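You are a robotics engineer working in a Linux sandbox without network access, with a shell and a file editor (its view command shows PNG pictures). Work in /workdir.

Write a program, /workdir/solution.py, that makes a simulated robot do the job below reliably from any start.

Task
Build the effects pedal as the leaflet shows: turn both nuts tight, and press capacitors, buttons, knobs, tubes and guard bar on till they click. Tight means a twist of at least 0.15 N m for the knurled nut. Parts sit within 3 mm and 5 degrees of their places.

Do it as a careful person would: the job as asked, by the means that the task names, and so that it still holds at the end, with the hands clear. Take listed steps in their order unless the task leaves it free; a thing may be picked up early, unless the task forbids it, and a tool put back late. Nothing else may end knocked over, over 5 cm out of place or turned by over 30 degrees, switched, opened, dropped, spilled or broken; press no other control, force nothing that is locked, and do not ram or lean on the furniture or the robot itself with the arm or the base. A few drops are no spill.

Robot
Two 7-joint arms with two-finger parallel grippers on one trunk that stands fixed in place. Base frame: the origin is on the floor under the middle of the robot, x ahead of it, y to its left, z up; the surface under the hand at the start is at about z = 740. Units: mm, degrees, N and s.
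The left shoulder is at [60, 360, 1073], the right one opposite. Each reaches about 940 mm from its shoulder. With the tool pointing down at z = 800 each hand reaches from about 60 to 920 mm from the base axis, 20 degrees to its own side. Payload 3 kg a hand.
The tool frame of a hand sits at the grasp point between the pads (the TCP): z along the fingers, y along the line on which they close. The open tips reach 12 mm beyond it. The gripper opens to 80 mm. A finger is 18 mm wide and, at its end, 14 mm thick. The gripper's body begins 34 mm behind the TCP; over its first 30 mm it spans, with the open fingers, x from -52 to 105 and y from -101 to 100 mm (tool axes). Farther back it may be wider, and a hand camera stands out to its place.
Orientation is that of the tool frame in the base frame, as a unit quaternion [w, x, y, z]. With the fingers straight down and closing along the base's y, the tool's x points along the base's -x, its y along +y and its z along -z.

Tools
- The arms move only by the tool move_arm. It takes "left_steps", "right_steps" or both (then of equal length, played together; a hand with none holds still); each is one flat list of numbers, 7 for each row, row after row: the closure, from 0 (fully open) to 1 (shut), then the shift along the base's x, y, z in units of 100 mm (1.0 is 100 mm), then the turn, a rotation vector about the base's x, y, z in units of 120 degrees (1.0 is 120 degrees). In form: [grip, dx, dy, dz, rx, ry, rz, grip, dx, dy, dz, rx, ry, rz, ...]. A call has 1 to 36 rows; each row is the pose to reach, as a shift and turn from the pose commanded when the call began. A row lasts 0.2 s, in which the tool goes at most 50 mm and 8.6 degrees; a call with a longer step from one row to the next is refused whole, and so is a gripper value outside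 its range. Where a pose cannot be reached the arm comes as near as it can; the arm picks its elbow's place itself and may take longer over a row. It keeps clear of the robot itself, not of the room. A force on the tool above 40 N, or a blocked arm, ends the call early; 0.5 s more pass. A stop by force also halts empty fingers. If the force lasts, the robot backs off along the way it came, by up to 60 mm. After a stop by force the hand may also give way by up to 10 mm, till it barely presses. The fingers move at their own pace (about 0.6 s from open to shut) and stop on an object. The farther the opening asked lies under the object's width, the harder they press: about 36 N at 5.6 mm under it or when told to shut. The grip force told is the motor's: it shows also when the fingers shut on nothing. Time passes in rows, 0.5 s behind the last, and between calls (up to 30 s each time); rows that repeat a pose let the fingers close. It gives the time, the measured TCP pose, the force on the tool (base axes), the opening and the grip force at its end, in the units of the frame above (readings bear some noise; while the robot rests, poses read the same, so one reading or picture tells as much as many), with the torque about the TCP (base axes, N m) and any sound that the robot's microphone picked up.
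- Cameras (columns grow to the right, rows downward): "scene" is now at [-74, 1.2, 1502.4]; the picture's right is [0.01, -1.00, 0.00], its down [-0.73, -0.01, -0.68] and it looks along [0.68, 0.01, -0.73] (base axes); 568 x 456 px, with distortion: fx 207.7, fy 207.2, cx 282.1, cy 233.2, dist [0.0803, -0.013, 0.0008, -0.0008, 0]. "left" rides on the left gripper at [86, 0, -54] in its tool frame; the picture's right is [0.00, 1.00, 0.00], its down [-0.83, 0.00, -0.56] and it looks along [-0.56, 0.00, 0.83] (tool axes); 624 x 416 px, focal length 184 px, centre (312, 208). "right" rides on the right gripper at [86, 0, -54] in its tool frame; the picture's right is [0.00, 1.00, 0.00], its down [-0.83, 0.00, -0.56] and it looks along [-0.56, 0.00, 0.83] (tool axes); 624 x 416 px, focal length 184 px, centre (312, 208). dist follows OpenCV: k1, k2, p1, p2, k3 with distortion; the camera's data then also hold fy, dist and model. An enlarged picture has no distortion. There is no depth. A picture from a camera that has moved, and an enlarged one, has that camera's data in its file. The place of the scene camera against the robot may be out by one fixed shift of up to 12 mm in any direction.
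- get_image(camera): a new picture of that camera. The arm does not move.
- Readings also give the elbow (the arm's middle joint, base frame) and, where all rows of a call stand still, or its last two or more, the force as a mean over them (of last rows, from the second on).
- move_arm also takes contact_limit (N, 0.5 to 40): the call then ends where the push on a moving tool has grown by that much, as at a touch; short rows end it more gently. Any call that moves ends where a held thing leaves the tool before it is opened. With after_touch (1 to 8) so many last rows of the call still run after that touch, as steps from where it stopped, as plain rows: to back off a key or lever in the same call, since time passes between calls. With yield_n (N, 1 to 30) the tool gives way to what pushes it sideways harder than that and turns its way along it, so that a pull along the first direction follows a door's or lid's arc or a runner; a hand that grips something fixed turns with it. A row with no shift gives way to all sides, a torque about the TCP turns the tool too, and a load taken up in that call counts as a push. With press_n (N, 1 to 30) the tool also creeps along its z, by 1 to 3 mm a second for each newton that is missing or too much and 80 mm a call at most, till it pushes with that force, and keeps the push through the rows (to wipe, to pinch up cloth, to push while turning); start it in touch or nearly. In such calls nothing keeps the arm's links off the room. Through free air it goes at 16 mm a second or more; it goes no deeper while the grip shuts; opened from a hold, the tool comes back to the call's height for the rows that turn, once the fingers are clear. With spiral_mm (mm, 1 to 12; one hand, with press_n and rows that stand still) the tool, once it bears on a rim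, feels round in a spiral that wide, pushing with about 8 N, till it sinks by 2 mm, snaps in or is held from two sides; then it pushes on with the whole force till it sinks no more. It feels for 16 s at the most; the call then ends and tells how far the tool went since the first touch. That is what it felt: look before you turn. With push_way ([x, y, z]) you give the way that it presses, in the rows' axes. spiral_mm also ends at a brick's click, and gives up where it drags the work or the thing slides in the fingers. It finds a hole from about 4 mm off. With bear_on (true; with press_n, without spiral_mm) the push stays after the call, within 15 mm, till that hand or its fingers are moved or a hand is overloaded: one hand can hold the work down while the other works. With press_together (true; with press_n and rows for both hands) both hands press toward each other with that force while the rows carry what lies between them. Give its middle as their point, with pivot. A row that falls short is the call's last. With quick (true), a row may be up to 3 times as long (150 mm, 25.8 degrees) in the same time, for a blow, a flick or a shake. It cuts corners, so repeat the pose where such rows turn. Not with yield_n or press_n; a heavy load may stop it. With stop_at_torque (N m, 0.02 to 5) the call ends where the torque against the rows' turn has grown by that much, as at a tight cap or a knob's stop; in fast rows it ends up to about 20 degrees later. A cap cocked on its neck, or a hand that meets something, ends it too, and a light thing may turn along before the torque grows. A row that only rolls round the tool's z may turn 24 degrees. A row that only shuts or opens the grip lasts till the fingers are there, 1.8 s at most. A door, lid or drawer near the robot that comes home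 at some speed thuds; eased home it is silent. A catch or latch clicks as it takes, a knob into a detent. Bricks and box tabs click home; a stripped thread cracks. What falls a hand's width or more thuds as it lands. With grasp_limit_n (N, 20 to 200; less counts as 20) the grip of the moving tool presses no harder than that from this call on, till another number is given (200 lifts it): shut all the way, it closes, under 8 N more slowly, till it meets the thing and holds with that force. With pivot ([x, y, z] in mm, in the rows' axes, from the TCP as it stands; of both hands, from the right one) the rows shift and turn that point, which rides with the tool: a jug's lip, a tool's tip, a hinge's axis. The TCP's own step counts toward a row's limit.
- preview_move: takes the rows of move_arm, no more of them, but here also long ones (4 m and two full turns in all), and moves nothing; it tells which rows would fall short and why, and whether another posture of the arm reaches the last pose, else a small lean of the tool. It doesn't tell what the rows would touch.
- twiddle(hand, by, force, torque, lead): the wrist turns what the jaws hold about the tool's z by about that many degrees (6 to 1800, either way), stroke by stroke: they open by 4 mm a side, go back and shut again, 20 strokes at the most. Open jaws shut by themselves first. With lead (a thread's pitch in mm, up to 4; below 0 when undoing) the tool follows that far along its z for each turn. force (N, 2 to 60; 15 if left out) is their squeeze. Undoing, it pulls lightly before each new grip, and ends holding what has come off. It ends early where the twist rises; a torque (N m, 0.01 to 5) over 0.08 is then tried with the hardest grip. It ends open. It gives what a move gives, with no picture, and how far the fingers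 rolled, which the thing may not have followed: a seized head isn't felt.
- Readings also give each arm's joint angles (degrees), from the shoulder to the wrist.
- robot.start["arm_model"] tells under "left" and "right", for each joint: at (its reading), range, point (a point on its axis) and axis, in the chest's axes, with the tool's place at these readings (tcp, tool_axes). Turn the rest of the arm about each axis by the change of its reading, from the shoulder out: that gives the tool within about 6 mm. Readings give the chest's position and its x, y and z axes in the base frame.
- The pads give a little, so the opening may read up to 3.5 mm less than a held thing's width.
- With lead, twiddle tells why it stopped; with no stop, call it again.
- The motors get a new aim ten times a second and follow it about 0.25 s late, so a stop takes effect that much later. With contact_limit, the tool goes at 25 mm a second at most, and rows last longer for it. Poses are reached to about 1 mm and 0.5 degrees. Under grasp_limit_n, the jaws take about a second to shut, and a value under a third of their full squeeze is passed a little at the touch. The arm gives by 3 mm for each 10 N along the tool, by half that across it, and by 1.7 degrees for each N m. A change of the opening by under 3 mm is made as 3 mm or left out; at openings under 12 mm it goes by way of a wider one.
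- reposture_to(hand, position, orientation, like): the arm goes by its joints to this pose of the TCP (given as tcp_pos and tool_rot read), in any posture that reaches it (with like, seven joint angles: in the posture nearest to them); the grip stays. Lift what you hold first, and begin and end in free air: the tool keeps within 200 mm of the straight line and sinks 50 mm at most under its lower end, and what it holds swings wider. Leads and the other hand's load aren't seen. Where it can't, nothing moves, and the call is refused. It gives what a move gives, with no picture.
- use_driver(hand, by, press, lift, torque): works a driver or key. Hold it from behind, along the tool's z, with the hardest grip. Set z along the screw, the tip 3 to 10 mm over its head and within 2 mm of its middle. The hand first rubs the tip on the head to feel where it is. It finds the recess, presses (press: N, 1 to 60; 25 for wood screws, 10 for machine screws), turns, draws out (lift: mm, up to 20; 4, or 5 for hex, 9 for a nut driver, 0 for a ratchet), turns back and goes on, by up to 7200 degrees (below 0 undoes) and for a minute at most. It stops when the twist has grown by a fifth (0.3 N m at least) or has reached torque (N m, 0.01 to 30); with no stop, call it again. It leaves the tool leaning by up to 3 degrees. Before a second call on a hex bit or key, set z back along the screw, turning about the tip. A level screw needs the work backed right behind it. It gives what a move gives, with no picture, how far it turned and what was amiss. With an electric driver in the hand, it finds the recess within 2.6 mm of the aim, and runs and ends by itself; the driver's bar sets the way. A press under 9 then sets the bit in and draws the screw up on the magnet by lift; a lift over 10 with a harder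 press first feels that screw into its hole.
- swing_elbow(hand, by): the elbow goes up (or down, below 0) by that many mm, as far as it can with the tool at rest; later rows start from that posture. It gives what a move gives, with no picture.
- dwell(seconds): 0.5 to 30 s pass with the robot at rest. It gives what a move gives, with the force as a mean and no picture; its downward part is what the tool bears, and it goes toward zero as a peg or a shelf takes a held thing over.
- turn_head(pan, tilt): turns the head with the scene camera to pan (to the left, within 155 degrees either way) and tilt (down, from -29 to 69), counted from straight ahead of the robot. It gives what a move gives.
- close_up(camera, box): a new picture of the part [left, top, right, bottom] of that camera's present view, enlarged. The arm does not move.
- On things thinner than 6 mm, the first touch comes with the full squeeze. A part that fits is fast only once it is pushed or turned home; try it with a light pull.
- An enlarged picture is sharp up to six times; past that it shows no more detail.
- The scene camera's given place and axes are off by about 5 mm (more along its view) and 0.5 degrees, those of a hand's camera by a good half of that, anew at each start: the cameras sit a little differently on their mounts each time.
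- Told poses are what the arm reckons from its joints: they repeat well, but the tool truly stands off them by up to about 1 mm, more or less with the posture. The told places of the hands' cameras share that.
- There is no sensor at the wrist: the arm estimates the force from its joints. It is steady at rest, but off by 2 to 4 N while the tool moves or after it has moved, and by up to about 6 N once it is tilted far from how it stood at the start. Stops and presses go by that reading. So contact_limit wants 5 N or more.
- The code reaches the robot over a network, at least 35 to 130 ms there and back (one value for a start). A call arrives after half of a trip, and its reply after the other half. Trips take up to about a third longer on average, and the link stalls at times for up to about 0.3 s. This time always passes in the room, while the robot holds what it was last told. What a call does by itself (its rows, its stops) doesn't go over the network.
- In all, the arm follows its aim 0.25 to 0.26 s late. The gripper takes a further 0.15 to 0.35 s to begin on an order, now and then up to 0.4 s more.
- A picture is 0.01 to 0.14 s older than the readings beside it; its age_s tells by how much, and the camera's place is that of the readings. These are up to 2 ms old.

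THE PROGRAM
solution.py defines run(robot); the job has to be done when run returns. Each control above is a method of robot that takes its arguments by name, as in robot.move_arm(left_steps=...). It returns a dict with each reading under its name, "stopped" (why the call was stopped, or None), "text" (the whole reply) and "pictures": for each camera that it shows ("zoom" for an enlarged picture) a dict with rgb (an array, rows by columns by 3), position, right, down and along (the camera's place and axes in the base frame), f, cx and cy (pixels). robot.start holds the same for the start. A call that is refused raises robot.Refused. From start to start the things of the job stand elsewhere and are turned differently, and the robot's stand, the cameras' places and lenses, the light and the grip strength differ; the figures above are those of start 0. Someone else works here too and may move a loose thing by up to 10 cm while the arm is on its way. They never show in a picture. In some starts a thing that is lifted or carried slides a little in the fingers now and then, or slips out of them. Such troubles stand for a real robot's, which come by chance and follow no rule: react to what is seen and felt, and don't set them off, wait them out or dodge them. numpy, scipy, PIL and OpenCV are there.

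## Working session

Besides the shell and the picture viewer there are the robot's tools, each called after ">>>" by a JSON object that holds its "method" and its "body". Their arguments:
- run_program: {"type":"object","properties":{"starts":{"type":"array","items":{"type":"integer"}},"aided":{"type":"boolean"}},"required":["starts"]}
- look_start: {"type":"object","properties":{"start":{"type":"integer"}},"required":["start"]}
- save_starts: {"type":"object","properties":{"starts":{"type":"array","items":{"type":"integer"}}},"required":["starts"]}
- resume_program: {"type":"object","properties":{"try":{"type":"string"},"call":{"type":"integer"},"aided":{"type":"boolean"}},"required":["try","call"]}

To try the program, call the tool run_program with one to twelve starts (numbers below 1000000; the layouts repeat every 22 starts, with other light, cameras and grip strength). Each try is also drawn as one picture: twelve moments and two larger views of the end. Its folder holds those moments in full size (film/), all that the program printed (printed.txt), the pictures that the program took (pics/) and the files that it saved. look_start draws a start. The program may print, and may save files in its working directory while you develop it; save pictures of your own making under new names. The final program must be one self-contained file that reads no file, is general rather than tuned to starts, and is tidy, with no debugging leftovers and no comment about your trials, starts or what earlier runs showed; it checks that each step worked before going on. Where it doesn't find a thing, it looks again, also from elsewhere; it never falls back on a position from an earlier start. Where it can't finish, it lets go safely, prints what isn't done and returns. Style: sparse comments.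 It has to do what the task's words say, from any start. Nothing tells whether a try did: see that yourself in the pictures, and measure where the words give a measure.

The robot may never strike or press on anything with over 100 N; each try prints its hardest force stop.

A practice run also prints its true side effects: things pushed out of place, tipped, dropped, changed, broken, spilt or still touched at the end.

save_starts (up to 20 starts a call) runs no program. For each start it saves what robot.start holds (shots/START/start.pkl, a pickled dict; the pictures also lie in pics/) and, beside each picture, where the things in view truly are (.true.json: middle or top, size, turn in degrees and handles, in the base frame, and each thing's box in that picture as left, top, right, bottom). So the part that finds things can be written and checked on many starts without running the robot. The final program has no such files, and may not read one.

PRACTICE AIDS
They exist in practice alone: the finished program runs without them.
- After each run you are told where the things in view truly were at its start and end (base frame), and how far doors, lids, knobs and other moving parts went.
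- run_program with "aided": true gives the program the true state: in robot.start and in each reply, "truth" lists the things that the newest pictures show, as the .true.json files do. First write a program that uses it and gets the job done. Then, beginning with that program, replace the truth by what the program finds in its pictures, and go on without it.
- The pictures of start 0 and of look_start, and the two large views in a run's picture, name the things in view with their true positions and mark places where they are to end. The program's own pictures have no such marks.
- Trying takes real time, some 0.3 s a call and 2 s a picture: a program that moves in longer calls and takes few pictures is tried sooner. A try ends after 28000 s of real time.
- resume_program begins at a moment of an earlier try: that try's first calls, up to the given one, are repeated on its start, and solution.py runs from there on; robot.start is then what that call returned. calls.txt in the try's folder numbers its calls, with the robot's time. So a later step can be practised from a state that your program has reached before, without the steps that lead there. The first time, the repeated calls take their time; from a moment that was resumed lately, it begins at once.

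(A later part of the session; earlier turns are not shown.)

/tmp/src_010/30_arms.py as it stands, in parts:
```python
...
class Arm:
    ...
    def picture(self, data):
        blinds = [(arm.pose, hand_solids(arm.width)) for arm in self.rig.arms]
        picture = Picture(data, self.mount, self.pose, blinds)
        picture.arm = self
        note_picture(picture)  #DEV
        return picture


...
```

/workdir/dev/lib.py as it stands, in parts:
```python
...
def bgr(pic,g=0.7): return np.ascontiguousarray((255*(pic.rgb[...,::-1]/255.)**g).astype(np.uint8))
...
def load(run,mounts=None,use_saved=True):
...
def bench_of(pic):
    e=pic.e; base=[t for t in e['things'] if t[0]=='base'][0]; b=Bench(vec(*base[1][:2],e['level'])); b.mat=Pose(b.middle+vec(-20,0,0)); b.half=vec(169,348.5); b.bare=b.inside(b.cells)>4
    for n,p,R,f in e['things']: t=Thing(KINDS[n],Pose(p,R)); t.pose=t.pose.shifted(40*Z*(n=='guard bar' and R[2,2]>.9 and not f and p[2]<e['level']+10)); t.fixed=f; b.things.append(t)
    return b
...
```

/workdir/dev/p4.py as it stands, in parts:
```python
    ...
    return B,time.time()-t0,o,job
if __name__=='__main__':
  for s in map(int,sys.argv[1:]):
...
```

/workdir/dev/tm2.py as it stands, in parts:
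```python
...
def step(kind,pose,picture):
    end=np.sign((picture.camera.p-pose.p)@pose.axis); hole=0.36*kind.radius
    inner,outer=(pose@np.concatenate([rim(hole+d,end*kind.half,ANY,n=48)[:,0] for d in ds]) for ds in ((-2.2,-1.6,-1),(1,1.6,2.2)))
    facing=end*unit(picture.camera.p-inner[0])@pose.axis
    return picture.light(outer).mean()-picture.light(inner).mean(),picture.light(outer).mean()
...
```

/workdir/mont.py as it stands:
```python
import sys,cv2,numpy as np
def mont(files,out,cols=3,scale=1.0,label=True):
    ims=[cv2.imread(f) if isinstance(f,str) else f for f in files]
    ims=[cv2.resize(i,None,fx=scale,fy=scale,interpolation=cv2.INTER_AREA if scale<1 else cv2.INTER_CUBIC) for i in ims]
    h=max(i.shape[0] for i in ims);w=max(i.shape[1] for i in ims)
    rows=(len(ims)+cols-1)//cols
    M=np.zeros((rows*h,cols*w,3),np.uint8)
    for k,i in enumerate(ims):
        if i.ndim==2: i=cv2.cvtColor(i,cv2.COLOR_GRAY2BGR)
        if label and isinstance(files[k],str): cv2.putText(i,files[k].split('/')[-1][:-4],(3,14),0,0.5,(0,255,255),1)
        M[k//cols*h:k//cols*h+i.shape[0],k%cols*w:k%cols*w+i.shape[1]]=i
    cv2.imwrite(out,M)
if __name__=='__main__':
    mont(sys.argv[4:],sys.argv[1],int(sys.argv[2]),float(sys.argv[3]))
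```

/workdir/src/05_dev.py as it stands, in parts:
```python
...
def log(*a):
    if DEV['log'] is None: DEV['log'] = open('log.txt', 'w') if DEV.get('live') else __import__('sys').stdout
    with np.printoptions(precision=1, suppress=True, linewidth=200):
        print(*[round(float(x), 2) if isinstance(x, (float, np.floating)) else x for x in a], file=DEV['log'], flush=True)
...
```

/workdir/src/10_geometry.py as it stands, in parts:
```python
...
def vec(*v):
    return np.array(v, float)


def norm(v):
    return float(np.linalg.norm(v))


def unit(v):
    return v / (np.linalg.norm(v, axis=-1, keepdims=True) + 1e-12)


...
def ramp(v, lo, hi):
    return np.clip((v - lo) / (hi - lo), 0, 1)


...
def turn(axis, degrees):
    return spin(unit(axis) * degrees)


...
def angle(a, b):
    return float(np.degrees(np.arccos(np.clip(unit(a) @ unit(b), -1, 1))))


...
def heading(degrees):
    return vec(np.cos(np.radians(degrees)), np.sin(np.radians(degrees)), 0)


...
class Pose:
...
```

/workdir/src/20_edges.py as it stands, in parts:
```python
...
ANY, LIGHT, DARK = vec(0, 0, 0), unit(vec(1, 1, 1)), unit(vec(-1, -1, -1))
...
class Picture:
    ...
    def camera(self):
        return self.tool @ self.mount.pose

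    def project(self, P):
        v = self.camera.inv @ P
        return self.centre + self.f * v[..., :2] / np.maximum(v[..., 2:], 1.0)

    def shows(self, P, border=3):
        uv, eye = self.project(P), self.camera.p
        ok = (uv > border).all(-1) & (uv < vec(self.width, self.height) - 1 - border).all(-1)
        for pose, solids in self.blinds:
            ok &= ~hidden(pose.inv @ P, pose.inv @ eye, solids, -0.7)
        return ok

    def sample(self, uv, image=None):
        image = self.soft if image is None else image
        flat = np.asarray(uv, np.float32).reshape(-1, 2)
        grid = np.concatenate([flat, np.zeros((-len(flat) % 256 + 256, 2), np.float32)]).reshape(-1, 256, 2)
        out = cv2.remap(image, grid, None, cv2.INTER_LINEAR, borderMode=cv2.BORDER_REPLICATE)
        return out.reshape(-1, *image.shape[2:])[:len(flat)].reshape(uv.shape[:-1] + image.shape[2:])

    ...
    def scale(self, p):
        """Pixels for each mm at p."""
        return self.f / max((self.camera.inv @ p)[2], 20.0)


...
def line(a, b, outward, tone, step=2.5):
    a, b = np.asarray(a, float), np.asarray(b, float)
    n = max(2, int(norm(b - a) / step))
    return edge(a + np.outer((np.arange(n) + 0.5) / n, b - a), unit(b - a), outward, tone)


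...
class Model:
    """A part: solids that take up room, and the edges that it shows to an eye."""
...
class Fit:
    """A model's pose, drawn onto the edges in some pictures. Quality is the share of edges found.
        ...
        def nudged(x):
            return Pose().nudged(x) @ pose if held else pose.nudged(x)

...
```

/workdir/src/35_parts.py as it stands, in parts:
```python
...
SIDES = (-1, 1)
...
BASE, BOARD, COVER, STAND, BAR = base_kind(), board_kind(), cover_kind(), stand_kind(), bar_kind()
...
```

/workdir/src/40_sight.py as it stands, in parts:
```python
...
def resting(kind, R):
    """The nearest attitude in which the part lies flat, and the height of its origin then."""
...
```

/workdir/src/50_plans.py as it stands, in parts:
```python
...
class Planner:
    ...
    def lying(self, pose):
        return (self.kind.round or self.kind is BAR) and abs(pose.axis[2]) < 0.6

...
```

View /tmp/a.png

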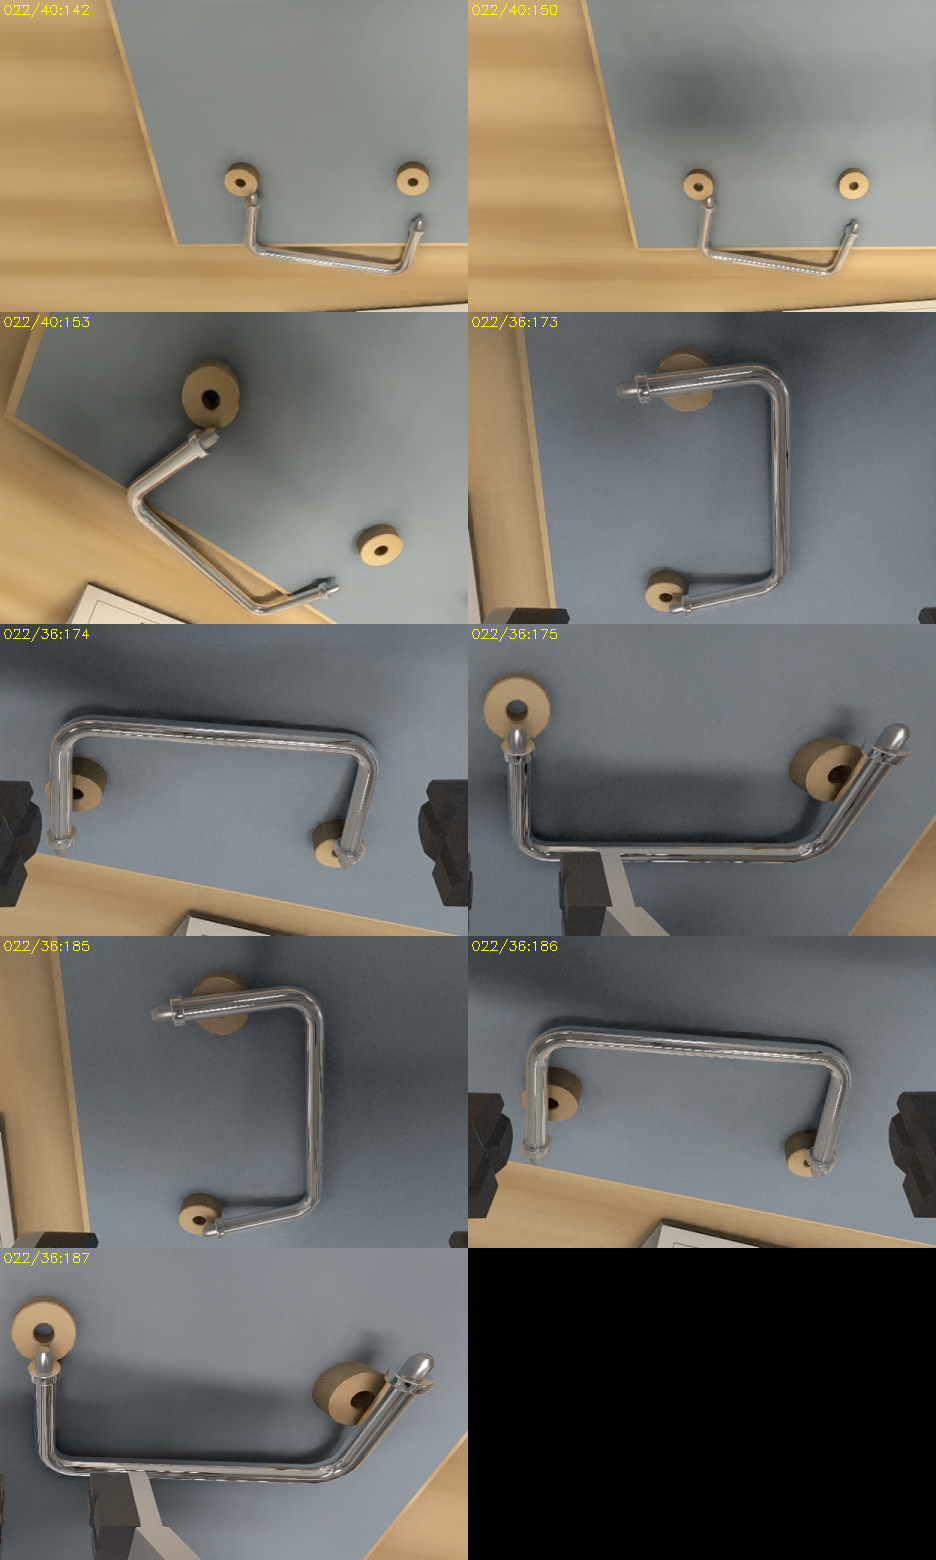

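```bash
cd /workdir/dev && cat > r1.py <<'E'
from lib import *
rows=[]
for d in sorted(glob.glob('/workdir/runs/0*_start*')):
    if int(d.split('/')[-1][:3])<15: continue
    try: idx=pickle.load(open(d+'/index.pkl','rb'))
    except Exception: continue
    L=load(d)
    for i,e in enumerate(idx[:len(L)]):
        ts=[t for t in e['truth'] or [] if 'guard' in t['name']]
        if not ts or 'cam' not in e: continue
        t=ts[0]
        held=[l for l in e.get('loads',[]) if l and l[0]=='guard bar']
        if t['tilt']<25: continue
        cam=Pose(*e['tool'])@Pose(*e['cam'])
        p=L[i]
        c=np.array(t['centre'],float)
        if not p.shows(c[None],30)[0] and not held: continue
        known=[x for x in e['things'] if x[0]=='guard bar']
        rows.append((d,i,bool(held),c,t['tilt'],t['yaw'],p.scale(c),bool(known)))
pickle.dump(rows,open('/tmp/lying.pkl','wb'))
import collections
g=collections.OrderedDict()
for r in rows: g.setdefault((r[0].split('/')[-1],r[2],tuple(np.round(r[3]/6)*6),r[4]),[]).append(f'{r[1]}({r[6]:.1f})')
for k,v in g.items(): print(k[0],'held' if k[1] else 'lying',[int(x) for x in k[2]],k[3],' '.join(v[:9]))
print([t for t in load(rows[0][0])[rows[0][1]].truth if 'guard' in t['name']])
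E
python r1.py | cut -c1-170
```

```text
018_start0 held [522, 24, 804] 69 109(2.9)
018_start0 lying [528, 24, 756] 92 122(1.2) 125(1.6) 126(1.7) 136(3.8) 137(2.8) 139(1.5) 143(1.5) 156(1.7) 158(1.1)
018_start10 held [774, -150, 804] 72 49(2.9)
018_start10 lying [774, -150, 756] 92 50(3.3) 51(2.7) 60(2.2) 61(0.9) 65(0.9) 66(0.9) 68(2.0) 70(0.9) 72(3.7)
018_start6 lying [738, -24, 774] 135 140(1.9) 141(2.9) 142(1.4) 143(2.1) 144(1.5) 147(2.0) 151(2.0) 153(0.6) 154(0.6)
019_start12 lying [180, -630, 6] 92 268(0.2) 271(0.4) 272(0.3) 290(0.2) 293(0.4) 294(0.3) 312(0.2) 314(0.3) 323(0.5)
019_start14 lying [696, 0, 768] 127 156(2.8) 157(1.4) 158(2.0) 159(2.3) 160(1.7) 163(2.0) 167(2.0) 169(0.6) 170(0.6)
019_start21 lying [768, -288, 762] 106 55(4.2) 57(4.2) 59(4.2) 61(4.1) 63(4.2) 65(4.1) 67(4.2) 69(4.1) 71(4.2)
021_start32 lying [774, -150, 756] 92 57(0.6) 60(0.7) 61(0.7)
021_start32 lying [774, -144, 756] 92 91(0.7) 92(3.6) 94(0.7) 101(1.3) 127(1.7) 140(3.3) 141(2.6) 142(3.8)
021_start32 held [594, -72, 858] 58 143(3.2) 144(2.7)
021_start32 held [672, -96, 774] 98 145(3.2)
021_start32 lying [672, -90, 756] 92 151(1.4) 152(1.4) 155(3.1) 156(2.7) 157(3.6)
021_start32 held [588, -84, 870] 57 158(3.4) 159(2.7)
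022_start36 lying [672, -246, 762] 103 172(2.0) 173(3.0) 174(3.4) 175(3.7) 184(2.0) 185(3.0) 186(3.4) 187(3.6)
022_start36 held [588, 168, 870] 52 188(3.5) 189(2.7)
022_start36 lying [708, -6, 756] 92 192(1.8) 194(1.3) 195(1.8) 196(1.8) 197(1.3) 199(1.9) 200(1.9) 202(1.6) 205(1.9)
022_start36 held [588, 108, 852] 140 214(3.8) 215(2.5)
022_start36 held [456, -96, 792] 96 216(3.7)
022_start36 lying [456, -96, 756] 92 218(1.6) 222(1.5) 226(3.2) 227(2.8) 228(3.6) 229(3.1) 230(2.8) 231(3.6)
022_start40 lying [888, -240, 756] 99 142(1.8) 143(0.7) 147(0.7) 148(0.7) 150(1.6) 151(1.0) 152(0.8) 153(2.4) 162(1.8)
022_start54 lying [774, -150, 756] 92 57(0.7) 60(0.8) 61(0.7) 75(0.7) 93(0.7) 94(3.4) 95(3.2) 96(0.7) 103(1.3)
022_start54 held [594, -72, 858] 59 145(3.2) 146(2.7)
022_start54 lying [888, 72, 756] 92 149(1.7) 150(1.4) 151(2.0) 152(1.8) 153(1.8) 154(1.2) 156(1.8) 157(2.0) 158(1.3)
022_start76 lying [774, -150, 756] 92 57(0.6) 60(0.8) 61(0.7) 84(0.7) 85(3.6) 87(0.7) 101(1.4) 120(0.7) 127(1.6)
022_start76 held [594, -72, 858] 63 143(3.3) 144(2.7)
022_start76 lying [888, 96, 756] 90 147(1.7) 148(1.4) 152(1.3) 154(1.9) 155(2.0) 156(1.4) 159(1.8) 163(1.8) 165(3.4)
023_start10 lying [774, -150, 756] 92 24(3.3) 25(2.6) 26(3.8) 35(2.2) 36(3.4) 37(2.6) 38(3.8)
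023_start10 held [594, -66, 858] 48 39(3.1) 40(2.7)
023_start10 lying [876, 96, 762] 90 45(1.9) 46(1.3) 48(1.9) 49(1.9) 50(1.3)
023_start14 lying [468, -102, 756] 92 32(2.9) 33(2.8) 34(3.6)
023_start14 held [594, 132, 852] 50 35(2.9) 36(2.7)
023_start14 lying [660, 36, 786] 35 39(2.4)
023_start2 lying [492, -204, 756] 92 24(3.2) 25(2.8) 26(3.7)
023_start2 held [588, 66, 864] 48 27(3.6) 28(2.7)
023_start5 lying [696, -306, 756] 92 24(2.9) 25(2.8) 26(3.6)
023_start5 held [588, 120, 864] 47 27(3.5) 28(2.7)
[{'name': 'guard bar', 'centre': [524.0, 27.0, 804.0], 'size': [127.0, 11.0, 63.0], 'yaw': 0.0, 'tilt': 69, 'foot_top_z': [787.0, 821.0]}]
```

```bash
cd /workdir/dev && cat > r2.py <<'E'
from lib import *
import time
half = vec((0, 46, 19), (0, 54.5, 15.5), (0, 58, 7), (0, 58, -36))
corners = np.vstack([half[::-1] * vec(1, -1, 1), half])
SPINE = np.concatenate([line(a, b, X, ANY, 5.5 if abs(a[1]-b[1])<20 else 8) for a, b in zip(corners, corners[1:])])[:, :2]
def rod_merits(R, p, picture, mode=0):
    C, T = (np.einsum("mij,nj->mni", R, SPINE[:, k]) for k in (0, 1))
    C = C + p[:, None]
    across = unit(np.cross(T, C - picture.camera.p))
    uv = picture.project(C); step = picture.project(C + across) - uv
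    v = np.log(picture.sample(uv[:, :, None] + vec(-6.6, -4.8, -2.9, -1, 1, 2.9, 4.8, 6.6)[:, None] * step[:, :, None]) + 12)
    def differ(a, b): return np.tanh(np.linalg.norm(v[:, :, a] - v[:, :, b], axis=-1) / 0.3)
    if mode==0:
        m = sum(differ(b, c)/2 + differ(b, d)/2 - differ(a, b) for a, b, c, d in ((0, 1, 2, 3), (7, 6, 5, 4))) / 2
    if mode==1:
        m = np.minimum(*[differ(b, c)/2 + differ(b, d)/2 - differ(a, b) for a, b, c, d in ((0, 1, 2, 3), (7, 6, 5, 4))])
    if mode==2:
        m = (differ(1,2)+differ(2,3)+differ(3,4)+differ(4,5)+differ(5,6))/5-(differ(0,1)+differ(6,7))/2
    if mode==3:
        s=[differ(b, c)/2 + differ(b, d)/2 - differ(a, b) for a, b, c, d in ((0, 1, 2, 3), (7, 6, 5, 4))]
        m = (np.minimum(*s)+(differ(1,2)+differ(2,3)+differ(3,4)+differ(4,5)+differ(5,6))/5-(differ(0,1)+differ(6,7))/2)/2
    return m, picture.shows(C)
def merits(R,p,pictures,mode):
    ms=[rod_merits(R,p,pic,mode) for pic in pictures]
    seen=sum(s.sum(1) for m,s in ms)
    return sum((m*s).sum(1) for m,s in ms)/np.maximum(seen,0.7*len(SPINE)*len(pictures))
def follow(pose, pictures, spread, mode=0, n=500, rounds=9, seed=0, pivot=None):
    rng=np.random.default_rng(seed); spread=np.array(spread,float); mean=np.zeros(6); cov=np.diag(spread**2); pivot=pose.p if pivot is None else pivot
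    elite=np.zeros((1,6))
    for k in range(rounds):
        x=np.vstack([elite,rng.multivariate_normal(mean,cov,n*(3 if k==0 else 1))])
        turns=Rotation.from_rotvec(x[:,3:],degrees=True).as_matrix()
        R=turns@pose.R; p=pivot+x[:,:3]+turns@(pose.p-pivot)
        m=merits(R,p,pictures,mode); c=m-0.003*((x/spread)**2).sum(1)
        o=np.argsort(-c)[:n//20]; elite=x[o]; mean=elite.mean(0); cov=1.3*np.cov(elite.T)+np.diag((0.02*spread)**2)
    return Pose(p[o[0]],R[o[0]]),float(m[o[0]])
def draw(pic,pose,im=None,col=(0,255,0)):
    im=bgr(pic) if im is None else im
    C=pose@SPINE[:,0]; T=SPINE[:,1]@pose.R.T; a=unit(np.cross(T,C-pic.camera.p))
    for s in (-4,4):
        for uv in pic.project(C+s*a): cv2.circle(im,(int(uv[0]*4),int(uv[1]*4)),6,col,-1,cv2.LINE_AA,2)
    return im
def truth_of(pic): return [t for t in pic.truth if 'guard' in t['name']][0]
def err(pose,pic):
    t=truth_of(pic); return np.array(t['centre'])-pose@vec(0,0,-9), angle(pose.axis,Z)-t['tilt']
CASES=['022/36:173','022/36:174','022/36:173,174','022/36:175','022/36:187','022/40:153','022/40:142','022/40:150','022/40:171','022/40:228','022/36:211','022/36:212','022/36:213','022/36:226','022/54:94','022/54:95','022/76:85','022/76:165','023/10:24','023/10:25','023/10:26','023/14:32','023/14:34','023/2:25','023/5:26','019/21:55','018/10:50','021/32:140','021/32:156']
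def pics(c):
    run,ids=c.split(':'); L=load(run); ps=[L[int(i)] for i in ids.split(',')]
    for p in ps: p.blinds=p.blinds+[(t.pose,t.kind.opaque) for t in bench_of(p).things if t.kind.big and t.kind is not BAR and t.kind is not STAND]
    return ps
if __name__=='__main__':
    good={}; ims=[]
    for c in CASES:
        ps=pics(c); t=truth_of(ps[0]); res=[]
        for s in (0,180):
            R=turn(Z,t['yaw']+s+90)@turn(Y,t['tilt']); pose=Pose(np.array(t['centre'])+9*R[:,2],R)
            res.append(follow(pose,ps,(1.5,1.5,1.5,6,6,3),0))
        pose,m=max(res,key=lambda r:r[1]); good[c]=(pose.p,pose.R)
        print(c,round(m,2),round(min(r[1] for r in res),2),*err(pose,ps[0]))
        im=draw(ps[0],pose); cv2.putText(im,c,(5,25),0,0.9,(0,255,255),2); ims.append(cv2.resize(im,None,fx=0.42,fy=0.42,interpolation=cv2.INTER_AREA))
    pickle.dump(good,open('/tmp/good.pkl','wb')); mont(ims,'/tmp/a.png',5)
E
time python r2.py
```

```text
022/36:173 0.49 0.32 [ 0.2  0.1 -1.4] 0.049666129861790864
022/36:174 0.49 0.26 [ 0.19 -0.41 -2.07] -2.2436138018483973
022/36:173,174 0.41 0.24 [-0.69 -0.62 -1.62] -0.8042697145595099
022/36:175 0.55 0.3 [-0.38 -0.89 -2.45] 0.1541857370245765
022/36:187 0.51 0.29 [ 1.1   0.97 -0.49] 1.5137860523857825
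022/40:153 0.52 0.31 [-0.35 -0.03  1.35] -1.837440617917622
022/40:142 0.48 0.26 [ 1.04  1.09 -2.91] 6.333462453896175
022/40:150 0.52 0.27 [ 0.01  1.39 -1.94] 4.921564159164973
022/40:171 0.5 0.3 [-1.43 -0.04 -0.2 ] 2.5627739005945216
022/40:228 0.52 0.3 [-0.17 -0.24 -0.46] 0.42838549155523253
022/36:211 0.55 0.31 [ 0.85  0.83 -0.85] -0.9588507175824645
022/36:212 0.48 0.34 [-2.56  0.35 -0.97] 0.6873160740041016
022/36:213 0.55 0.28 [0.36 0.24 1.02] -7.904202735882137
022/36:226 0.51 0.31 [-0.58 -0.29  1.78] -3.220796238379947
022/54:94 0.23 0.22 [ 0.35 -0.4  -1.17] 3.483112426666608
022/54:95 0.3 0.2 [ 0.86  0.73 -1.18] 1.543976439095772
022/76:85 0.2 0.19 [ 1.64 -0.52  0.54] 3.486769980263105
022/76:165 0.49 0.32 [-0.51  0.45  0.82] 1.348161417126434
023/10:24 0.4 0.28 [ 0.84 -1.49 -0.76] -0.4240956245248668
023/10:25 0.5 0.26 [0.18 1.31 0.56] -1.137560482328027
023/10:26 0.53 0.37 [ 0.68  3.18 -0.15] 3.577426062808172
023/14:32 0.48 0.31 [-2.31  1.43  0.88] 0.0576302257201462
023/14:34 0.54 0.32 [-2.62  2.25 -0.22] 4.503300993873111
023/2:25 0.44 0.31 [-0.82  0.72  1.34] 1.5181955923415131
023/5:26 0.45 0.4 [-0.47  0.23  2.56] -7.635155557092972
019/21:55 0.49 0.29 [2.66 0.15 3.22] -0.38530293849709096
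018/10:50 0.39 0.26 [-0.4   1.71  0.22] -1.2240471306439247
021/32:140 0.45 0.22 [ 0.33 -0.32 -1.21] -1.5691830266237048
021/32:156 0.47 0.26 [ 0.76  0.08 -1.21] -2.1181510965910206
real	1m4.659s
user	1m2.690s
sys	0m0.806s
```

View /tmp/a.png

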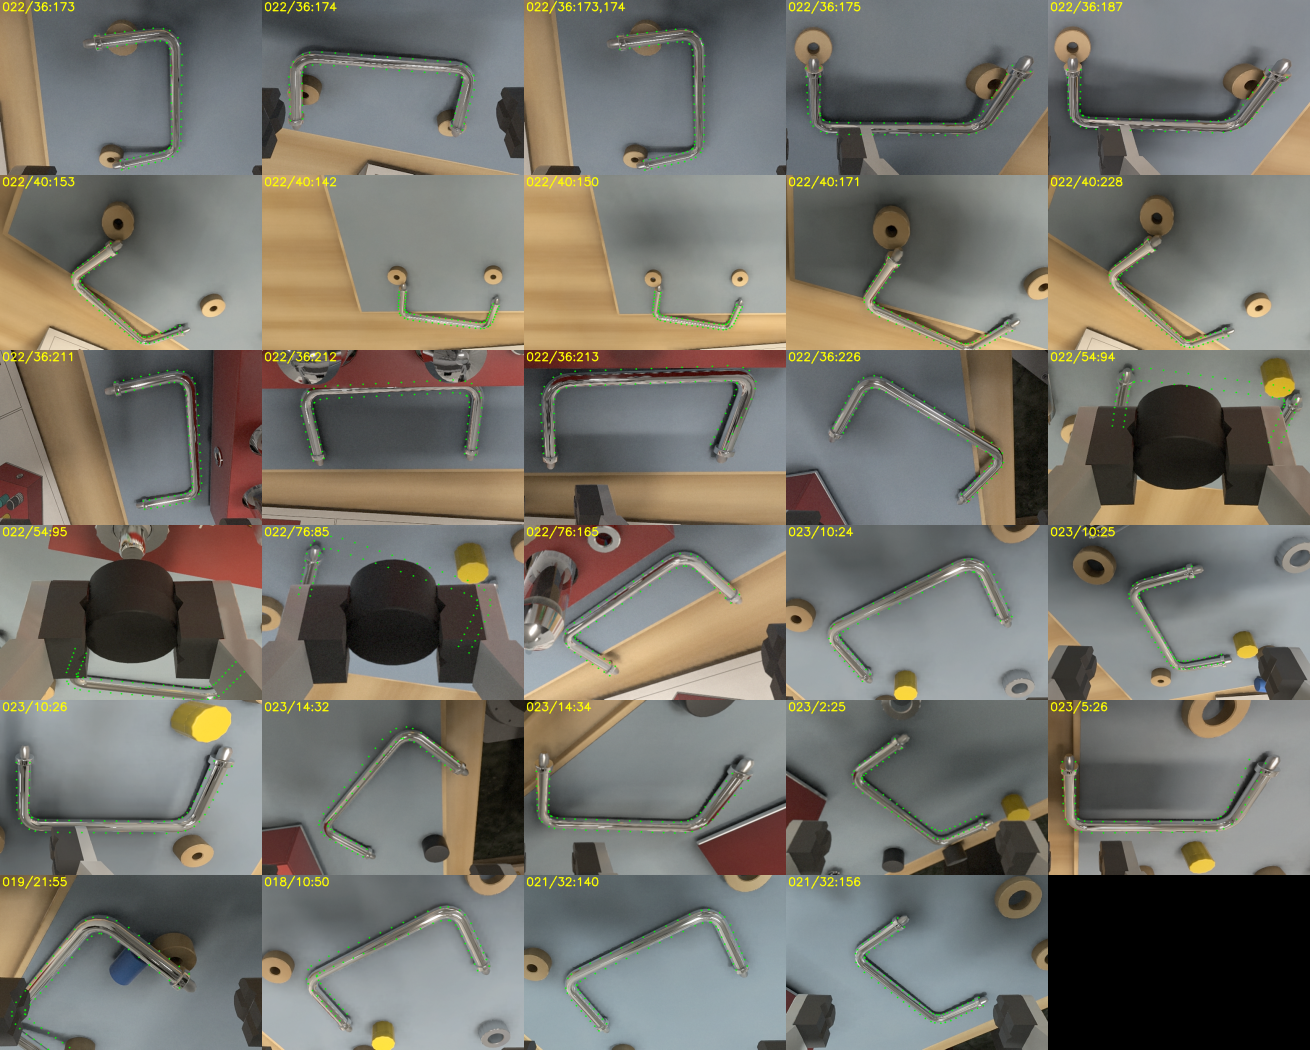

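```bash
cd /workdir/dev && cat > r3.py <<'E'
from r2 import *
from multiprocessing import Pool
good=pickle.load(open('/tmp/good.pkl','rb'))
CASES=[c for c in CASES if c not in('022/54:94','022/54:95','022/76:85')]
def job(c):
    ps=pics(c); g=Pose(*good[c]); out={}
    for mode in (0,1,2,3):
        rng=np.random.default_rng(5); r=[]
        for k in range(2):
            R,h=resting(BAR,g.R); st=Pose((*g.p[:2],ps[0].e['level']+4.5),R).nudged(np.r_[10*heading(rng.uniform(0,360)),0,0,rng.normal()*5])
            pose,m=follow(st,ps,(7,7,4,6,6,5),mode,n=400,rounds=8,seed=k); e,t=err(pose,ps[0]); r.append((norm(e),abs(t),m))
        st=g.nudged(np.r_[-45*g.axis,0,0,50]); pose,m=follow(st,ps,(7,7,4,6,6,5),mode,n=400,rounds=8)
        out[mode]=(r,m)
    return c,out
if __name__=='__main__':
    tot={m:[] for m in range(4)}
    with Pool(2) as P:
        for c,out in P.imap(job,CASES):
            print(f'{c:15s}',' | '.join(' '.join(f'{e:4.1f}/{t:2.0f}/{m:.2f}' for e,t,m in r)+f' w{w:.2f}' for r,w in out.values()))
            for m in out: tot[m]+=out[m][0]
    for m,v in tot.items(): v=np.array(v); print(m,np.median(v,0),np.percentile(v,90,axis=0),(v[:,0]>4).sum())
E
export OMP_NUM_THREADS=1; time python r3.py
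```

```text
022/36:173       8.2/11/0.40  7.6/12/0.35 w0.17 |  8.2/10/0.19 11.9/ 7/0.21 w0.07 | 11.7/18/0.35  7.1/11/0.34 w0.17 |  8.5/11/0.27 12.0/ 2/0.31 w0.08
022/36:174      12.4/20/0.44 11.7/15/0.42 w0.12 | 14.0/ 5/0.24 12.6/20/0.18 w0.06 | 11.8/17/0.42 10.6/20/0.37 w0.09 | 10.7/14/0.29  6.5/ 8/0.27 w0.07
022/36:173,174  11.6/14/0.39  7.1/12/0.38 w0.11 | 12.0/16/0.20  6.9/11/0.19 w0.02 | 13.1/18/0.34 14.1/17/0.33 w0.07 |  6.1/10/0.24  7.2/14/0.27 w0.05
022/36:175       4.1/11/0.46  5.7/ 7/0.49 w0.24 |  6.1/15/0.19  6.1/ 9/0.25 w0.08 |  3.6/11/0.41  6.7/ 7/0.47 w0.20 |  3.0/11/0.32  5.4/ 7/0.38 w0.11
022/36:187       4.8/ 2/0.36  3.4/ 2/0.41 w0.23 |  7.7/14/0.20  4.2/ 9/0.20 w0.11 |  9.3/17/0.33  4.3/12/0.40 w0.18 |  5.7/13/0.24  6.2/12/0.31 w0.14
022/40:153       4.2/ 7/0.47  7.4/11/0.46 w0.19 |  6.2/ 7/0.28  9.2/12/0.27 w0.10 |  4.2/ 7/0.35  5.6/11/0.38 w0.14 |  7.5/11/0.35  6.3/11/0.34 w0.12
022/40:142      10.0/10/0.46  8.9/ 8/0.44 w0.28 |  7.8/19/0.27 10.1/13/0.29 w0.12 |  7.9/16/0.35 15.7/15/0.35 w0.20 |  8.9/21/0.33  9.8/ 6/0.28 w0.18
022/40:150       3.8/ 9/0.45  8.4/ 9/0.46 w0.23 |  4.2/11/0.36  6.3/12/0.33 w0.11 |  6.5/10/0.36  8.4/ 9/0.42 w0.13 |  4.5/ 9/0.35  8.2/10/0.35 w0.12
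022/40:171       3.0/ 1/0.47  2.0/ 6/0.47 w0.26 |  2.7/ 8/0.27  4.3/12/0.25 w0.15 |  2.7/ 4/0.39  4.9/ 9/0.39 w0.23 |  5.2/12/0.29  5.5/11/0.33 w0.20
022/40:228       2.6/ 2/0.48  5.3/11/0.45 w0.22 |  9.1/10/0.24  5.6/20/0.29 w0.10 |  6.2/11/0.38  5.6/12/0.39 w0.18 |  4.9/12/0.33  4.9/12/0.33 w0.14
022/36:211       1.6/ 1/0.54  7.8/ 4/0.56 w0.17 |  2.0/ 1/0.37  3.8/ 1/0.30 w0.05 |  3.7/ 1/0.51  3.4/ 1/0.51 w0.14 |  3.8/ 1/0.46  1.2/ 0/0.45 w0.08
022/36:212       7.5/ 0/0.43  2.7/ 0/0.44 w0.18 |  7.4/ 1/0.26  3.9/ 1/0.23 w0.08 |  6.2/ 2/0.42  5.6/ 2/0.36 w0.10 |  7.1/ 8/0.29  7.7/ 2/0.26 w0.06
022/36:213       1.8/ 7/0.54  3.8/ 1/0.50 w0.24 |  1.4/ 9/0.37  2.1/10/0.36 w0.06 |  4.5/ 3/0.52  7.7/ 0/0.54 w0.20 |  2.5/14/0.46  1.2/ 8/0.45 w0.15
022/36:226       1.7/ 3/0.48  1.9/ 3/0.49 w0.29 |  1.9/ 5/0.35  4.0/ 3/0.25 w0.21 |  1.7/ 4/0.39  1.9/ 4/0.38 w0.30 |  1.7/ 4/0.28  1.9/ 4/0.38 w0.25
022/76:165       5.9/ 1/0.47  5.7/ 9/0.44 w0.24 |  5.1/ 1/0.20  5.4/ 1/0.25 w0.16 |  7.1/ 7/0.49  5.1/ 5/0.41 w0.22 |  5.7/ 4/0.36  7.6/ 9/0.41 w0.14
023/10:24        3.9/ 1/0.35  6.4/ 5/0.38 w0.22 |  5.9/ 2/0.20  6.2/ 0/0.21 w0.14 |  3.6/ 0/0.40  4.5/ 0/0.40 w0.23 |  6.1/ 1/0.31  6.2/ 7/0.30 w0.11
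023/10:25        4.9/ 0/0.39  3.2/ 1/0.39 w0.19 |  8.7/ 1/0.21  8.0/ 0/0.21 w0.08 |  1.5/ 1/0.37  3.2/ 2/0.37 w0.15 |  5.6/ 2/0.29  4.7/ 1/0.27 w0.09
023/10:26        3.4/ 4/0.52  5.2/ 5/0.50 w0.25 |  7.3/ 0/0.30  5.5/ 5/0.26 w0.07 |  5.2/ 4/0.43  2.9/ 1/0.42 w0.19 |  7.1/ 7/0.34  3.2/11/0.38 w0.12
023/14:32       10.1/ 4/0.41  6.2/ 2/0.43 w0.17 |  7.1/12/0.24  6.6/ 8/0.20 w0.06 |  5.8/ 3/0.40  6.5/ 2/0.42 w0.14 |  7.2/ 8/0.36  9.4/ 2/0.34 w0.09
023/14:34       13.1/ 4/0.45  4.1/ 5/0.47 w0.23 |  5.9/ 4/0.24  7.2/ 4/0.24 w0.09 |  6.2/ 0/0.45  5.8/ 0/0.46 w0.21 |  5.6/ 3/0.36  6.9/ 1/0.36 w0.13
023/2:25         7.4/ 2/0.44 10.8/ 1/0.46 w0.18 | 15.1/ 5/0.26 11.0/ 3/0.24 w0.07 |  6.8/ 0/0.45  4.8/ 2/0.44 w0.14 |  7.9/ 0/0.34  5.7/ 1/0.35 w0.11
023/5:26         3.1/ 5/0.46  5.0/ 3/0.42 w0.36 | 10.7/ 4/0.21 11.3/ 4/0.23 w0.08 |  2.5/ 6/0.44 13.1/14/0.47 w0.21 |  6.6/ 3/0.25  9.7/ 6/0.31 w0.14
019/21:55       17.6/21/0.42 12.0/12/0.39 w0.40 |  8.1/20/0.22 12.5/14/0.21 w0.12 |  6.8/ 9/0.42 11.4/15/0.39 w0.38 |  7.0/10/0.31  7.2/16/0.32 w0.24
018/10:50        3.6/ 5/0.35  3.0/ 1/0.38 w0.19 |  7.2/ 2/0.23  7.1/ 4/0.20 w0.12 |  5.8/ 1/0.42  7.1/ 4/0.40 w0.15 |  6.3/ 2/0.28  6.2/ 8/0.29 w0.14
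021/32:140       4.0/ 5/0.39  7.9/ 4/0.37 w0.17 |  5.9/ 1/0.21  6.0/ 3/0.19 w0.08 |  5.5/ 2/0.40  5.0/ 0/0.40 w0.19 |  5.0/ 4/0.31  4.7/ 4/0.26 w0.08
021/32:156       8.0/ 3/0.38  9.1/ 5/0.39 w0.19 |  6.4/ 3/0.28  6.6/ 3/0.27 w0.12 |  6.0/ 2/0.44  5.7/ 1/0.46 w0.13 | 10.7/ 0/0.35  7.5/ 2/0.35 w0.13
0 [5.47 4.88 0.44] [11.48 11.92  0.5 ] 34
1 [6.59 5.03 0.24] [11.83 14.67  0.33] 45
2 [5.78 4.15 0.4 ] [11.64 17.15  0.47] 41
3 [6.21 7.26 0.32] [ 9.34 12.77  0.38] 44
real	2m8.379s
user	3m59.764s
sys	0m2.997s
```

```bash
cd /workdir/dev && cat > r4.py <<'E'
from r2 import *
import lib
MODE=[0]
class RodTrace(Trace):
    def match(self, reach, least=0.04):
        pixel = self.pixel[:, None]
        n = max(2, round(reach / pixel.mean() / 0.5))
        s = 0.5 * np.arange(-n - 15, n + 16)
        uv = self.uv[:, None] + (s * pixel)[..., None] * self.normal[:, None]
        v = np.log(sum(self.picture.sample(uv + k * (pixel * self.along)[:, None]) for k in (-1.5, 0, 1.5)) / 3 + 12)
        def differ(a, b):
            return np.tanh(np.linalg.norm(v[:, 14 + a:17 + a + 2 * n] - v[:, 14 + b:17 + b + 2 * n], axis=2) / 0.3)
        if MODE[0]==0: merit = sum(differ(10 * k, 6 * k) / 2 + differ(10 * k, 2 * k) / 2 - differ(13 * k, 10 * k) for k in SIDES) / 2
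        if MODE[0]==1: merit = sum(differ(9 * k, 6 * k) / 2 + differ(9 * k, 3 * k) / 2 - differ(12 * k, 9 * k) for k in SIDES) / 2
        if MODE[0]==2: merit = sum((differ(9 * k, 7 * k) + differ(9 * k, 5 * k) + differ(7 * k, 4*k) + differ(4*k,k)) / 4 - differ(12 * k, 9 * k) for k in SIDES) / 2
        if MODE[0]==3: merit = sum((differ(9 * k, 6 * k) + differ(6 * k, 3 * k) + differ(3 * k, 0)) / 3 - differ(11 * k, 9 * k)/2-differ(13*k,9*k)/2 for k in SIDES) / 2
        s, rows = s[14:-14], np.arange(len(merit))
        merit = cv2.GaussianBlur(merit.astype(np.float32), (5, 1), 1)
        k = 1 + np.argmax((merit * np.exp(-0.35 * (s / s[-1]) ** 2))[:, 1:-1], 1)
        self.weight = ramp(merit[rows, k], 0.1, 0.35)
        self.found = self.uv + (s[k] * self.pixel)[:, None] * self.normal
        return self
    def __init__(self, picture, model, pose):
        super().__init__(picture, model, pose)
        P = pose @ self.P
        self.pixel = ((picture.project(P + unit(np.cross(self.T(pose), P - picture.camera.p))) - self.uv) * self.normal).sum(1).__abs__()
    def T(self,pose):
        from scipy.spatial import cKDTree
        return SP[cKDTree(SP[:,0]).query(self.P)[1],1]@pose.R.T if len(self.P) else np.zeros((0,3))
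half = vec((0, 46, 19), (0, 54.5, 15.5), (0, 58, 7), (0, 58, -27))
corners = np.vstack([half[::-1] * vec(1, -1, 1), half])
SP = np.concatenate([line(a, b, X, ANY, 3) for a, b in zip(corners, corners[1:])])
ROD=Model([],lambda eye:[SP])
_T=lib.Trace
lib.Trace=lambda p,m,pose:(RodTrace if m is ROD else _T)(p,m,pose)
good=pickle.load(open('/tmp/good.pkl','rb'))
CASES=[c for c in CASES if c not in('022/54:94','022/54:95','022/76:85')]+['022/36:185,186','022/36:211,212','023/10:24,25','023/14:32,33','021/32:140,141','022/36:226,227']
def job(c):
    ps=pics(c); g=Pose(*good.get(c) or good.get(c.split(',')[0]) or good['022/36:173']); out={}
    for mode in (0,1,2,3):
        MODE[0]=mode; rng=np.random.default_rng(5); r=[]
        for k in range(2):
            R,h=resting(BAR,g.R); st=Pose((*g.p[:2],ps[0].e['level']+4.5),R).nudged(np.r_[8*heading(rng.uniform(0,360)),0,0,rng.normal()*4])
            f=Fit(ROD,st,ps,(7,7,4,6,6,5),(12,8,5,3,2,1.5,1.5)); e,t=err(f.pose,ps[0]); r.append((norm(e),abs(t),f.quality))
        st=g.nudged(np.r_[-45*g.axis,0,0,50]); f=Fit(ROD,st,ps,(7,7,4,6,6,5),(12,8,5,3,2,1.5,1.5))
        out[mode]=(r,f.quality)
    return c,out
if __name__=='__main__':
    from multiprocessing import Pool
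    tot={m:[] for m in range(4)}
    with Pool(2) as P:
        for c,out in P.imap(job,CASES):
            print(f'{c:15s}',' | '.join(' '.join(f'{e:4.1f}/{t:2.0f}/{m:.2f}' for e,t,m in r)+f' w{w:.2f}' for r,w in out.values()))
            for m in out: tot[m]+=out[m][0]
    for m,v in tot.items(): v=np.array(v); print(m,np.median(v,0),np.percentile(v,90,axis=0),(v[:,0]>4).sum())
E
export OMP_NUM_THREADS=1; time python r4.py
```

```text
022/36:173       9.6/14/0.66  8.4/ 8/0.62 w0.19 |  9.0/13/0.67  8.3/11/0.48 w0.14 |  9.1/13/0.61  7.4/ 3/0.54 w0.06 | 12.4/14/0.58 10.3/13/0.68 w0.08
022/36:174      11.9/18/0.39 18.4/39/0.37 w0.20 | 13.6/13/0.71 18.8/51/0.53 w0.45 | 12.3/17/0.42 21.7/54/0.25 w0.09 | 14.3/13/0.62  5.1/17/0.02 w0.27
022/36:173,174  11.4/ 9/0.49  8.3/23/0.39 w0.14 | 11.3/14/0.66 12.6/13/0.50 w0.09 | 11.5/11/0.43 12.4/12/0.46 w0.06 | 11.4/13/0.59 12.7/13/0.46 w0.05
022/36:175       8.7/ 3/0.65 14.7/11/0.74 w0.26 | 11.1/14/0.58 14.1/17/0.60 w0.17 |  5.5/17/0.40  8.5/ 9/0.52 w0.14 | 11.5/20/0.28 10.1/13/0.54 w0.14
022/36:187       3.6/ 2/0.51 17.6/24/0.53 w0.21 | 11.1/15/0.55 12.8/12/0.57 w0.26 |  7.9/ 7/0.48  8.2/ 8/0.54 w0.14 |  5.2/ 0/0.54  5.7/ 1/0.58 w0.17
022/40:153       5.3/ 7/0.79  2.4/ 6/0.90 w0.20 |  1.8/ 4/0.89  2.5/ 5/0.90 w0.20 |  1.9/ 4/0.79  2.6/ 5/0.80 w0.13 |  5.2/ 0/0.50  6.1/ 9/0.48 w0.15
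022/40:142       6.2/10/0.78  7.0/13/0.76 w0.35 |  6.2/ 9/0.79 10.2/ 9/0.49 w0.20 |  5.4/ 8/0.49 12.6/ 9/0.53 w0.16 |  3.4/ 9/0.50 12.3/ 9/0.53 w0.15
022/40:150       4.5/ 9/0.93  5.4/ 9/0.82 w0.28 |  4.2/ 8/0.83  9.6/11/0.68 w0.20 |  4.9/ 6/0.53  9.7/10/0.58 w0.08 |  5.0/ 6/0.55 11.0/10/0.66 w0.13
022/40:171       1.9/ 6/0.87  2.6/ 6/0.87 w0.38 |  1.7/ 5/0.82  6.7/ 9/0.47 w0.17 |  5.9/ 8/0.42  6.8/ 9/0.43 w0.20 |  6.0/ 8/0.47  6.8/ 9/0.46 w0.20
022/40:228       1.8/ 6/0.87  2.2/ 7/0.87 w0.28 |  1.6/ 4/0.82  2.4/ 6/0.83 w0.22 |  5.2/ 1/0.45  2.3/ 6/0.73 w0.19 |  5.6/ 8/0.49  6.0/ 9/0.49 w0.17
022/36:211       1.3/ 4/0.83  7.1/ 3/0.44 w0.21 |  1.3/ 3/0.90  1.6/ 2/0.88 w0.12 |  2.4/ 4/0.79  1.6/ 2/0.81 w0.06 |  2.3/ 3/0.84  2.7/ 3/0.84 w0.06
022/36:212       7.7/ 3/0.79  0.9/ 2/0.81 w0.14 |  7.5/ 5/0.82  1.8/ 1/0.84 w0.11 |  7.9/ 2/0.51  3.9/ 4/0.51 w0.12 | 12.5/ 5/0.55 11.1/ 8/0.66 w0.07
022/36:213       1.3/ 0/0.51  1.8/ 0/0.60 w0.18 |  2.1/ 1/0.60  1.1/ 1/0.59 w0.16 |  0.8/ 5/0.54  1.5/ 0/0.57 w0.12 |  1.3/ 1/0.59  1.2/ 0/0.65 w0.11
022/36:226       6.0/ 2/0.68  1.0/ 1/0.84 w0.30 |  1.3/ 3/0.83  0.2/ 4/0.83 w0.32 |  0.4/ 4/0.71  0.4/ 4/0.73 w0.29 |  0.7/ 3/0.76  0.8/ 2/0.78 w0.29
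022/76:165       3.1/ 2/0.79  6.9/ 1/0.75 w0.25 |  3.9/ 1/0.87  6.9/ 4/0.41 w0.19 |  5.0/ 0/0.50  6.1/ 1/0.49 w0.18 |  4.6/ 1/0.74  5.9/ 2/0.47 w0.14
023/10:24        6.4/ 4/0.58  6.1/ 4/0.53 w0.22 |  6.6/ 3/0.48  6.1/ 1/0.45 w0.16 |  6.1/ 7/0.42  6.5/ 7/0.46 w0.18 | 12.9/24/0.51 11.7/21/0.51 w0.22
023/10:25        1.8/ 0/0.79  7.1/ 4/0.58 w0.18 |  2.3/ 0/0.83  1.6/ 1/0.85 w0.15 |  2.3/ 1/0.70  3.5/ 4/0.50 w0.11 |  5.7/ 1/0.69  6.3/ 2/0.70 w0.09
023/10:26       12.4/ 7/0.42  2.3/ 7/0.61 w0.23 |  1.8/ 2/0.72  7.5/10/0.50 w0.12 |  6.7/ 5/0.56  8.0/ 9/0.47 w0.16 |  2.8/ 4/0.57  3.0/ 3/0.59 w0.15
023/14:32        1.5/ 1/0.76  7.1/ 3/0.64 w0.14 |  1.3/ 2/0.59  1.5/ 2/0.61 w0.19 |  2.0/ 1/0.62  6.8/ 7/0.47 w0.12 |  6.5/ 0/0.57  6.6/ 8/0.60 w0.12
023/14:34        4.3/ 1/0.56  2.9/ 0/0.54 w0.31 |  6.3/ 0/0.71  5.7/ 0/0.75 w0.21 |  7.0/ 1/0.59  6.5/ 1/0.68 w0.18 |  7.9/ 3/0.34  5.7/ 2/0.65 w0.23
023/2:25         7.1/ 4/0.78  5.3/ 2/0.75 w0.21 |  7.8/ 1/0.69  4.6/ 2/0.69 w0.18 |  7.7/ 2/0.62  5.7/ 0/0.64 w0.13 |  8.3/ 2/0.78  5.7/ 1/0.77 w0.13
023/5:26         3.9/ 8/0.55  4.3/ 9/0.56 w0.27 |  2.8/ 7/0.58  3.1/ 8/0.56 w0.22 |  4.8/ 7/0.58  8.1/10/0.63 w0.15 |  6.6/ 6/0.64  8.2/ 8/0.55 w0.18
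019/21:55       11.3/20/0.54  7.6/11/0.44 w0.29 | 10.0/20/0.53  8.0/15/0.56 w0.14 |  6.5/11/0.52  8.2/12/0.57 w0.23 |  6.2/11/0.59  7.8/11/0.55 w0.42
018/10:50        6.3/ 8/0.51  6.6/ 7/0.50 w0.22 |  6.8/12/0.48  3.6/ 5/0.51 w0.20 | 13.0/17/0.47 10.0/10/0.40 w0.10 | 11.7/19/0.45 12.7/16/0.47 w0.11
021/32:140       7.0/ 1/0.45 11.3/ 6/0.60 w0.12 |  7.4/ 7/0.43  4.1/10/0.39 w0.20 | 10.8/10/0.46  6.8/ 5/0.44 w0.17 |  7.7/10/0.47  6.7/ 7/0.48 w0.08
021/32:156       7.9/ 3/0.81  5.6/ 2/0.82 w0.21 |  7.1/ 2/0.77  4.9/ 2/0.80 w0.16 |  7.7/ 3/0.76  4.9/ 1/0.79 w0.08 |  7.5/ 2/0.79  4.9/ 1/0.84 w0.15
022/36:185,186   6.7/13/0.54  6.8/13/0.55 w0.12 |  7.3/14/0.54  7.3/14/0.55 w0.08 |  7.3/14/0.49  7.2/13/0.50 w0.17 |  7.5/13/0.48  7.4/14/0.47 w0.03
022/36:211,212   2.7/ 2/0.72  8.3/ 4/0.38 w0.22 |  2.5/ 2/0.75  0.7/ 1/0.77 w0.13 |  5.0/ 4/0.65  5.1/ 3/0.67 w0.10 |  4.8/ 4/0.70  4.8/ 4/0.71 w0.08
023/10:24,25     8.7/ 6/0.60  7.8/ 5/0.61 w0.20 |  6.3/ 5/0.54  1.4/ 2/0.57 w0.17 |  1.7/ 1/0.47  4.4/ 0/0.49 w0.15 |  7.4/ 8/0.50  7.7/ 7/0.50 w0.15
023/14:32,33     1.8/ 3/0.70  3.9/ 7/0.50 w0.20 |  1.0/ 2/0.48  4.8/ 4/0.43 w0.16 |  3.8/ 8/0.41  5.2/ 3/0.38 w0.19 |  9.0/ 1/0.55  6.2/ 2/0.48 w0.18
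021/32:140,141   8.5/ 5/0.60  4.1/ 2/0.68 w0.12 |  7.4/ 3/0.61  7.3/ 3/0.59 w0.20 |  8.1/ 5/0.57  4.9/ 1/0.60 w0.13 |  8.7/ 6/0.55  8.5/ 7/0.56 w0.10
022/36:226,227   1.1/ 1/0.74  3.3/ 3/0.61 w0.22 |  1.0/ 2/0.77  3.2/ 4/0.61 w0.24 |  3.4/ 4/0.54  3.2/ 6/0.54 w0.20 |  3.3/ 4/0.50  3.3/ 5/0.54 w0.20
0 [6.13 5.12 0.62] [11.28 13.2   0.84] 42
1 [5.33 4.28 0.61] [11.12 14.05  0.84] 37
2 [6.11 5.22 0.53] [10.54 12.91  0.73] 47
3 [6.54 6.46 0.55] [12.08 14.15  0.77] 53
real	0m7.569s
user	0m13.832s
sys	0m0.303s
```

```bash
cd /workdir/dev && cat > r5.py <<'E'
from r2 import *
good=pickle.load(open('/tmp/good.pkl','rb'))
half = vec((0, 46, 19), (0, 54.5, 15.5), (0, 58, 7), (0, 58, -44))
corners = np.vstack([half[::-1] * vec(1, -1, 1), half])
SP = np.concatenate([line(a, b, X, ANY, 0.35) for a, b in zip(corners, corners[1:])])
ims=[]
for c in ['022/36:173','022/36:174','022/36:175','022/40:153','022/40:150','022/36:211','022/36:226','023/10:24','023/10:25','023/10:26','023/14:32','023/2:25','023/5:26','021/32:140','021/32:156','018/10:50']:
    p=pics(c)[0]; pose=Pose(*good[c]); C=pose@SP[:,0]; a=unit(np.cross(SP[:,1]@pose.R.T,C-p.camera.p))
    P=C[None]+np.arange(-12,12,0.2)[:,None,None]*a[None]
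    im=cv2.remap(bgr(p),p.project(P).astype(np.float32),None,cv2.INTER_CUBIC)
    for y in (40,80): im[y,::12]=(0,255,0)
    cv2.putText(im,c,(3,12),0,0.45,(0,255,255),1); ims.append(im)
mont(ims,'/tmp/a.png',2)
E
python r5.py
```

```text
(no output)
```

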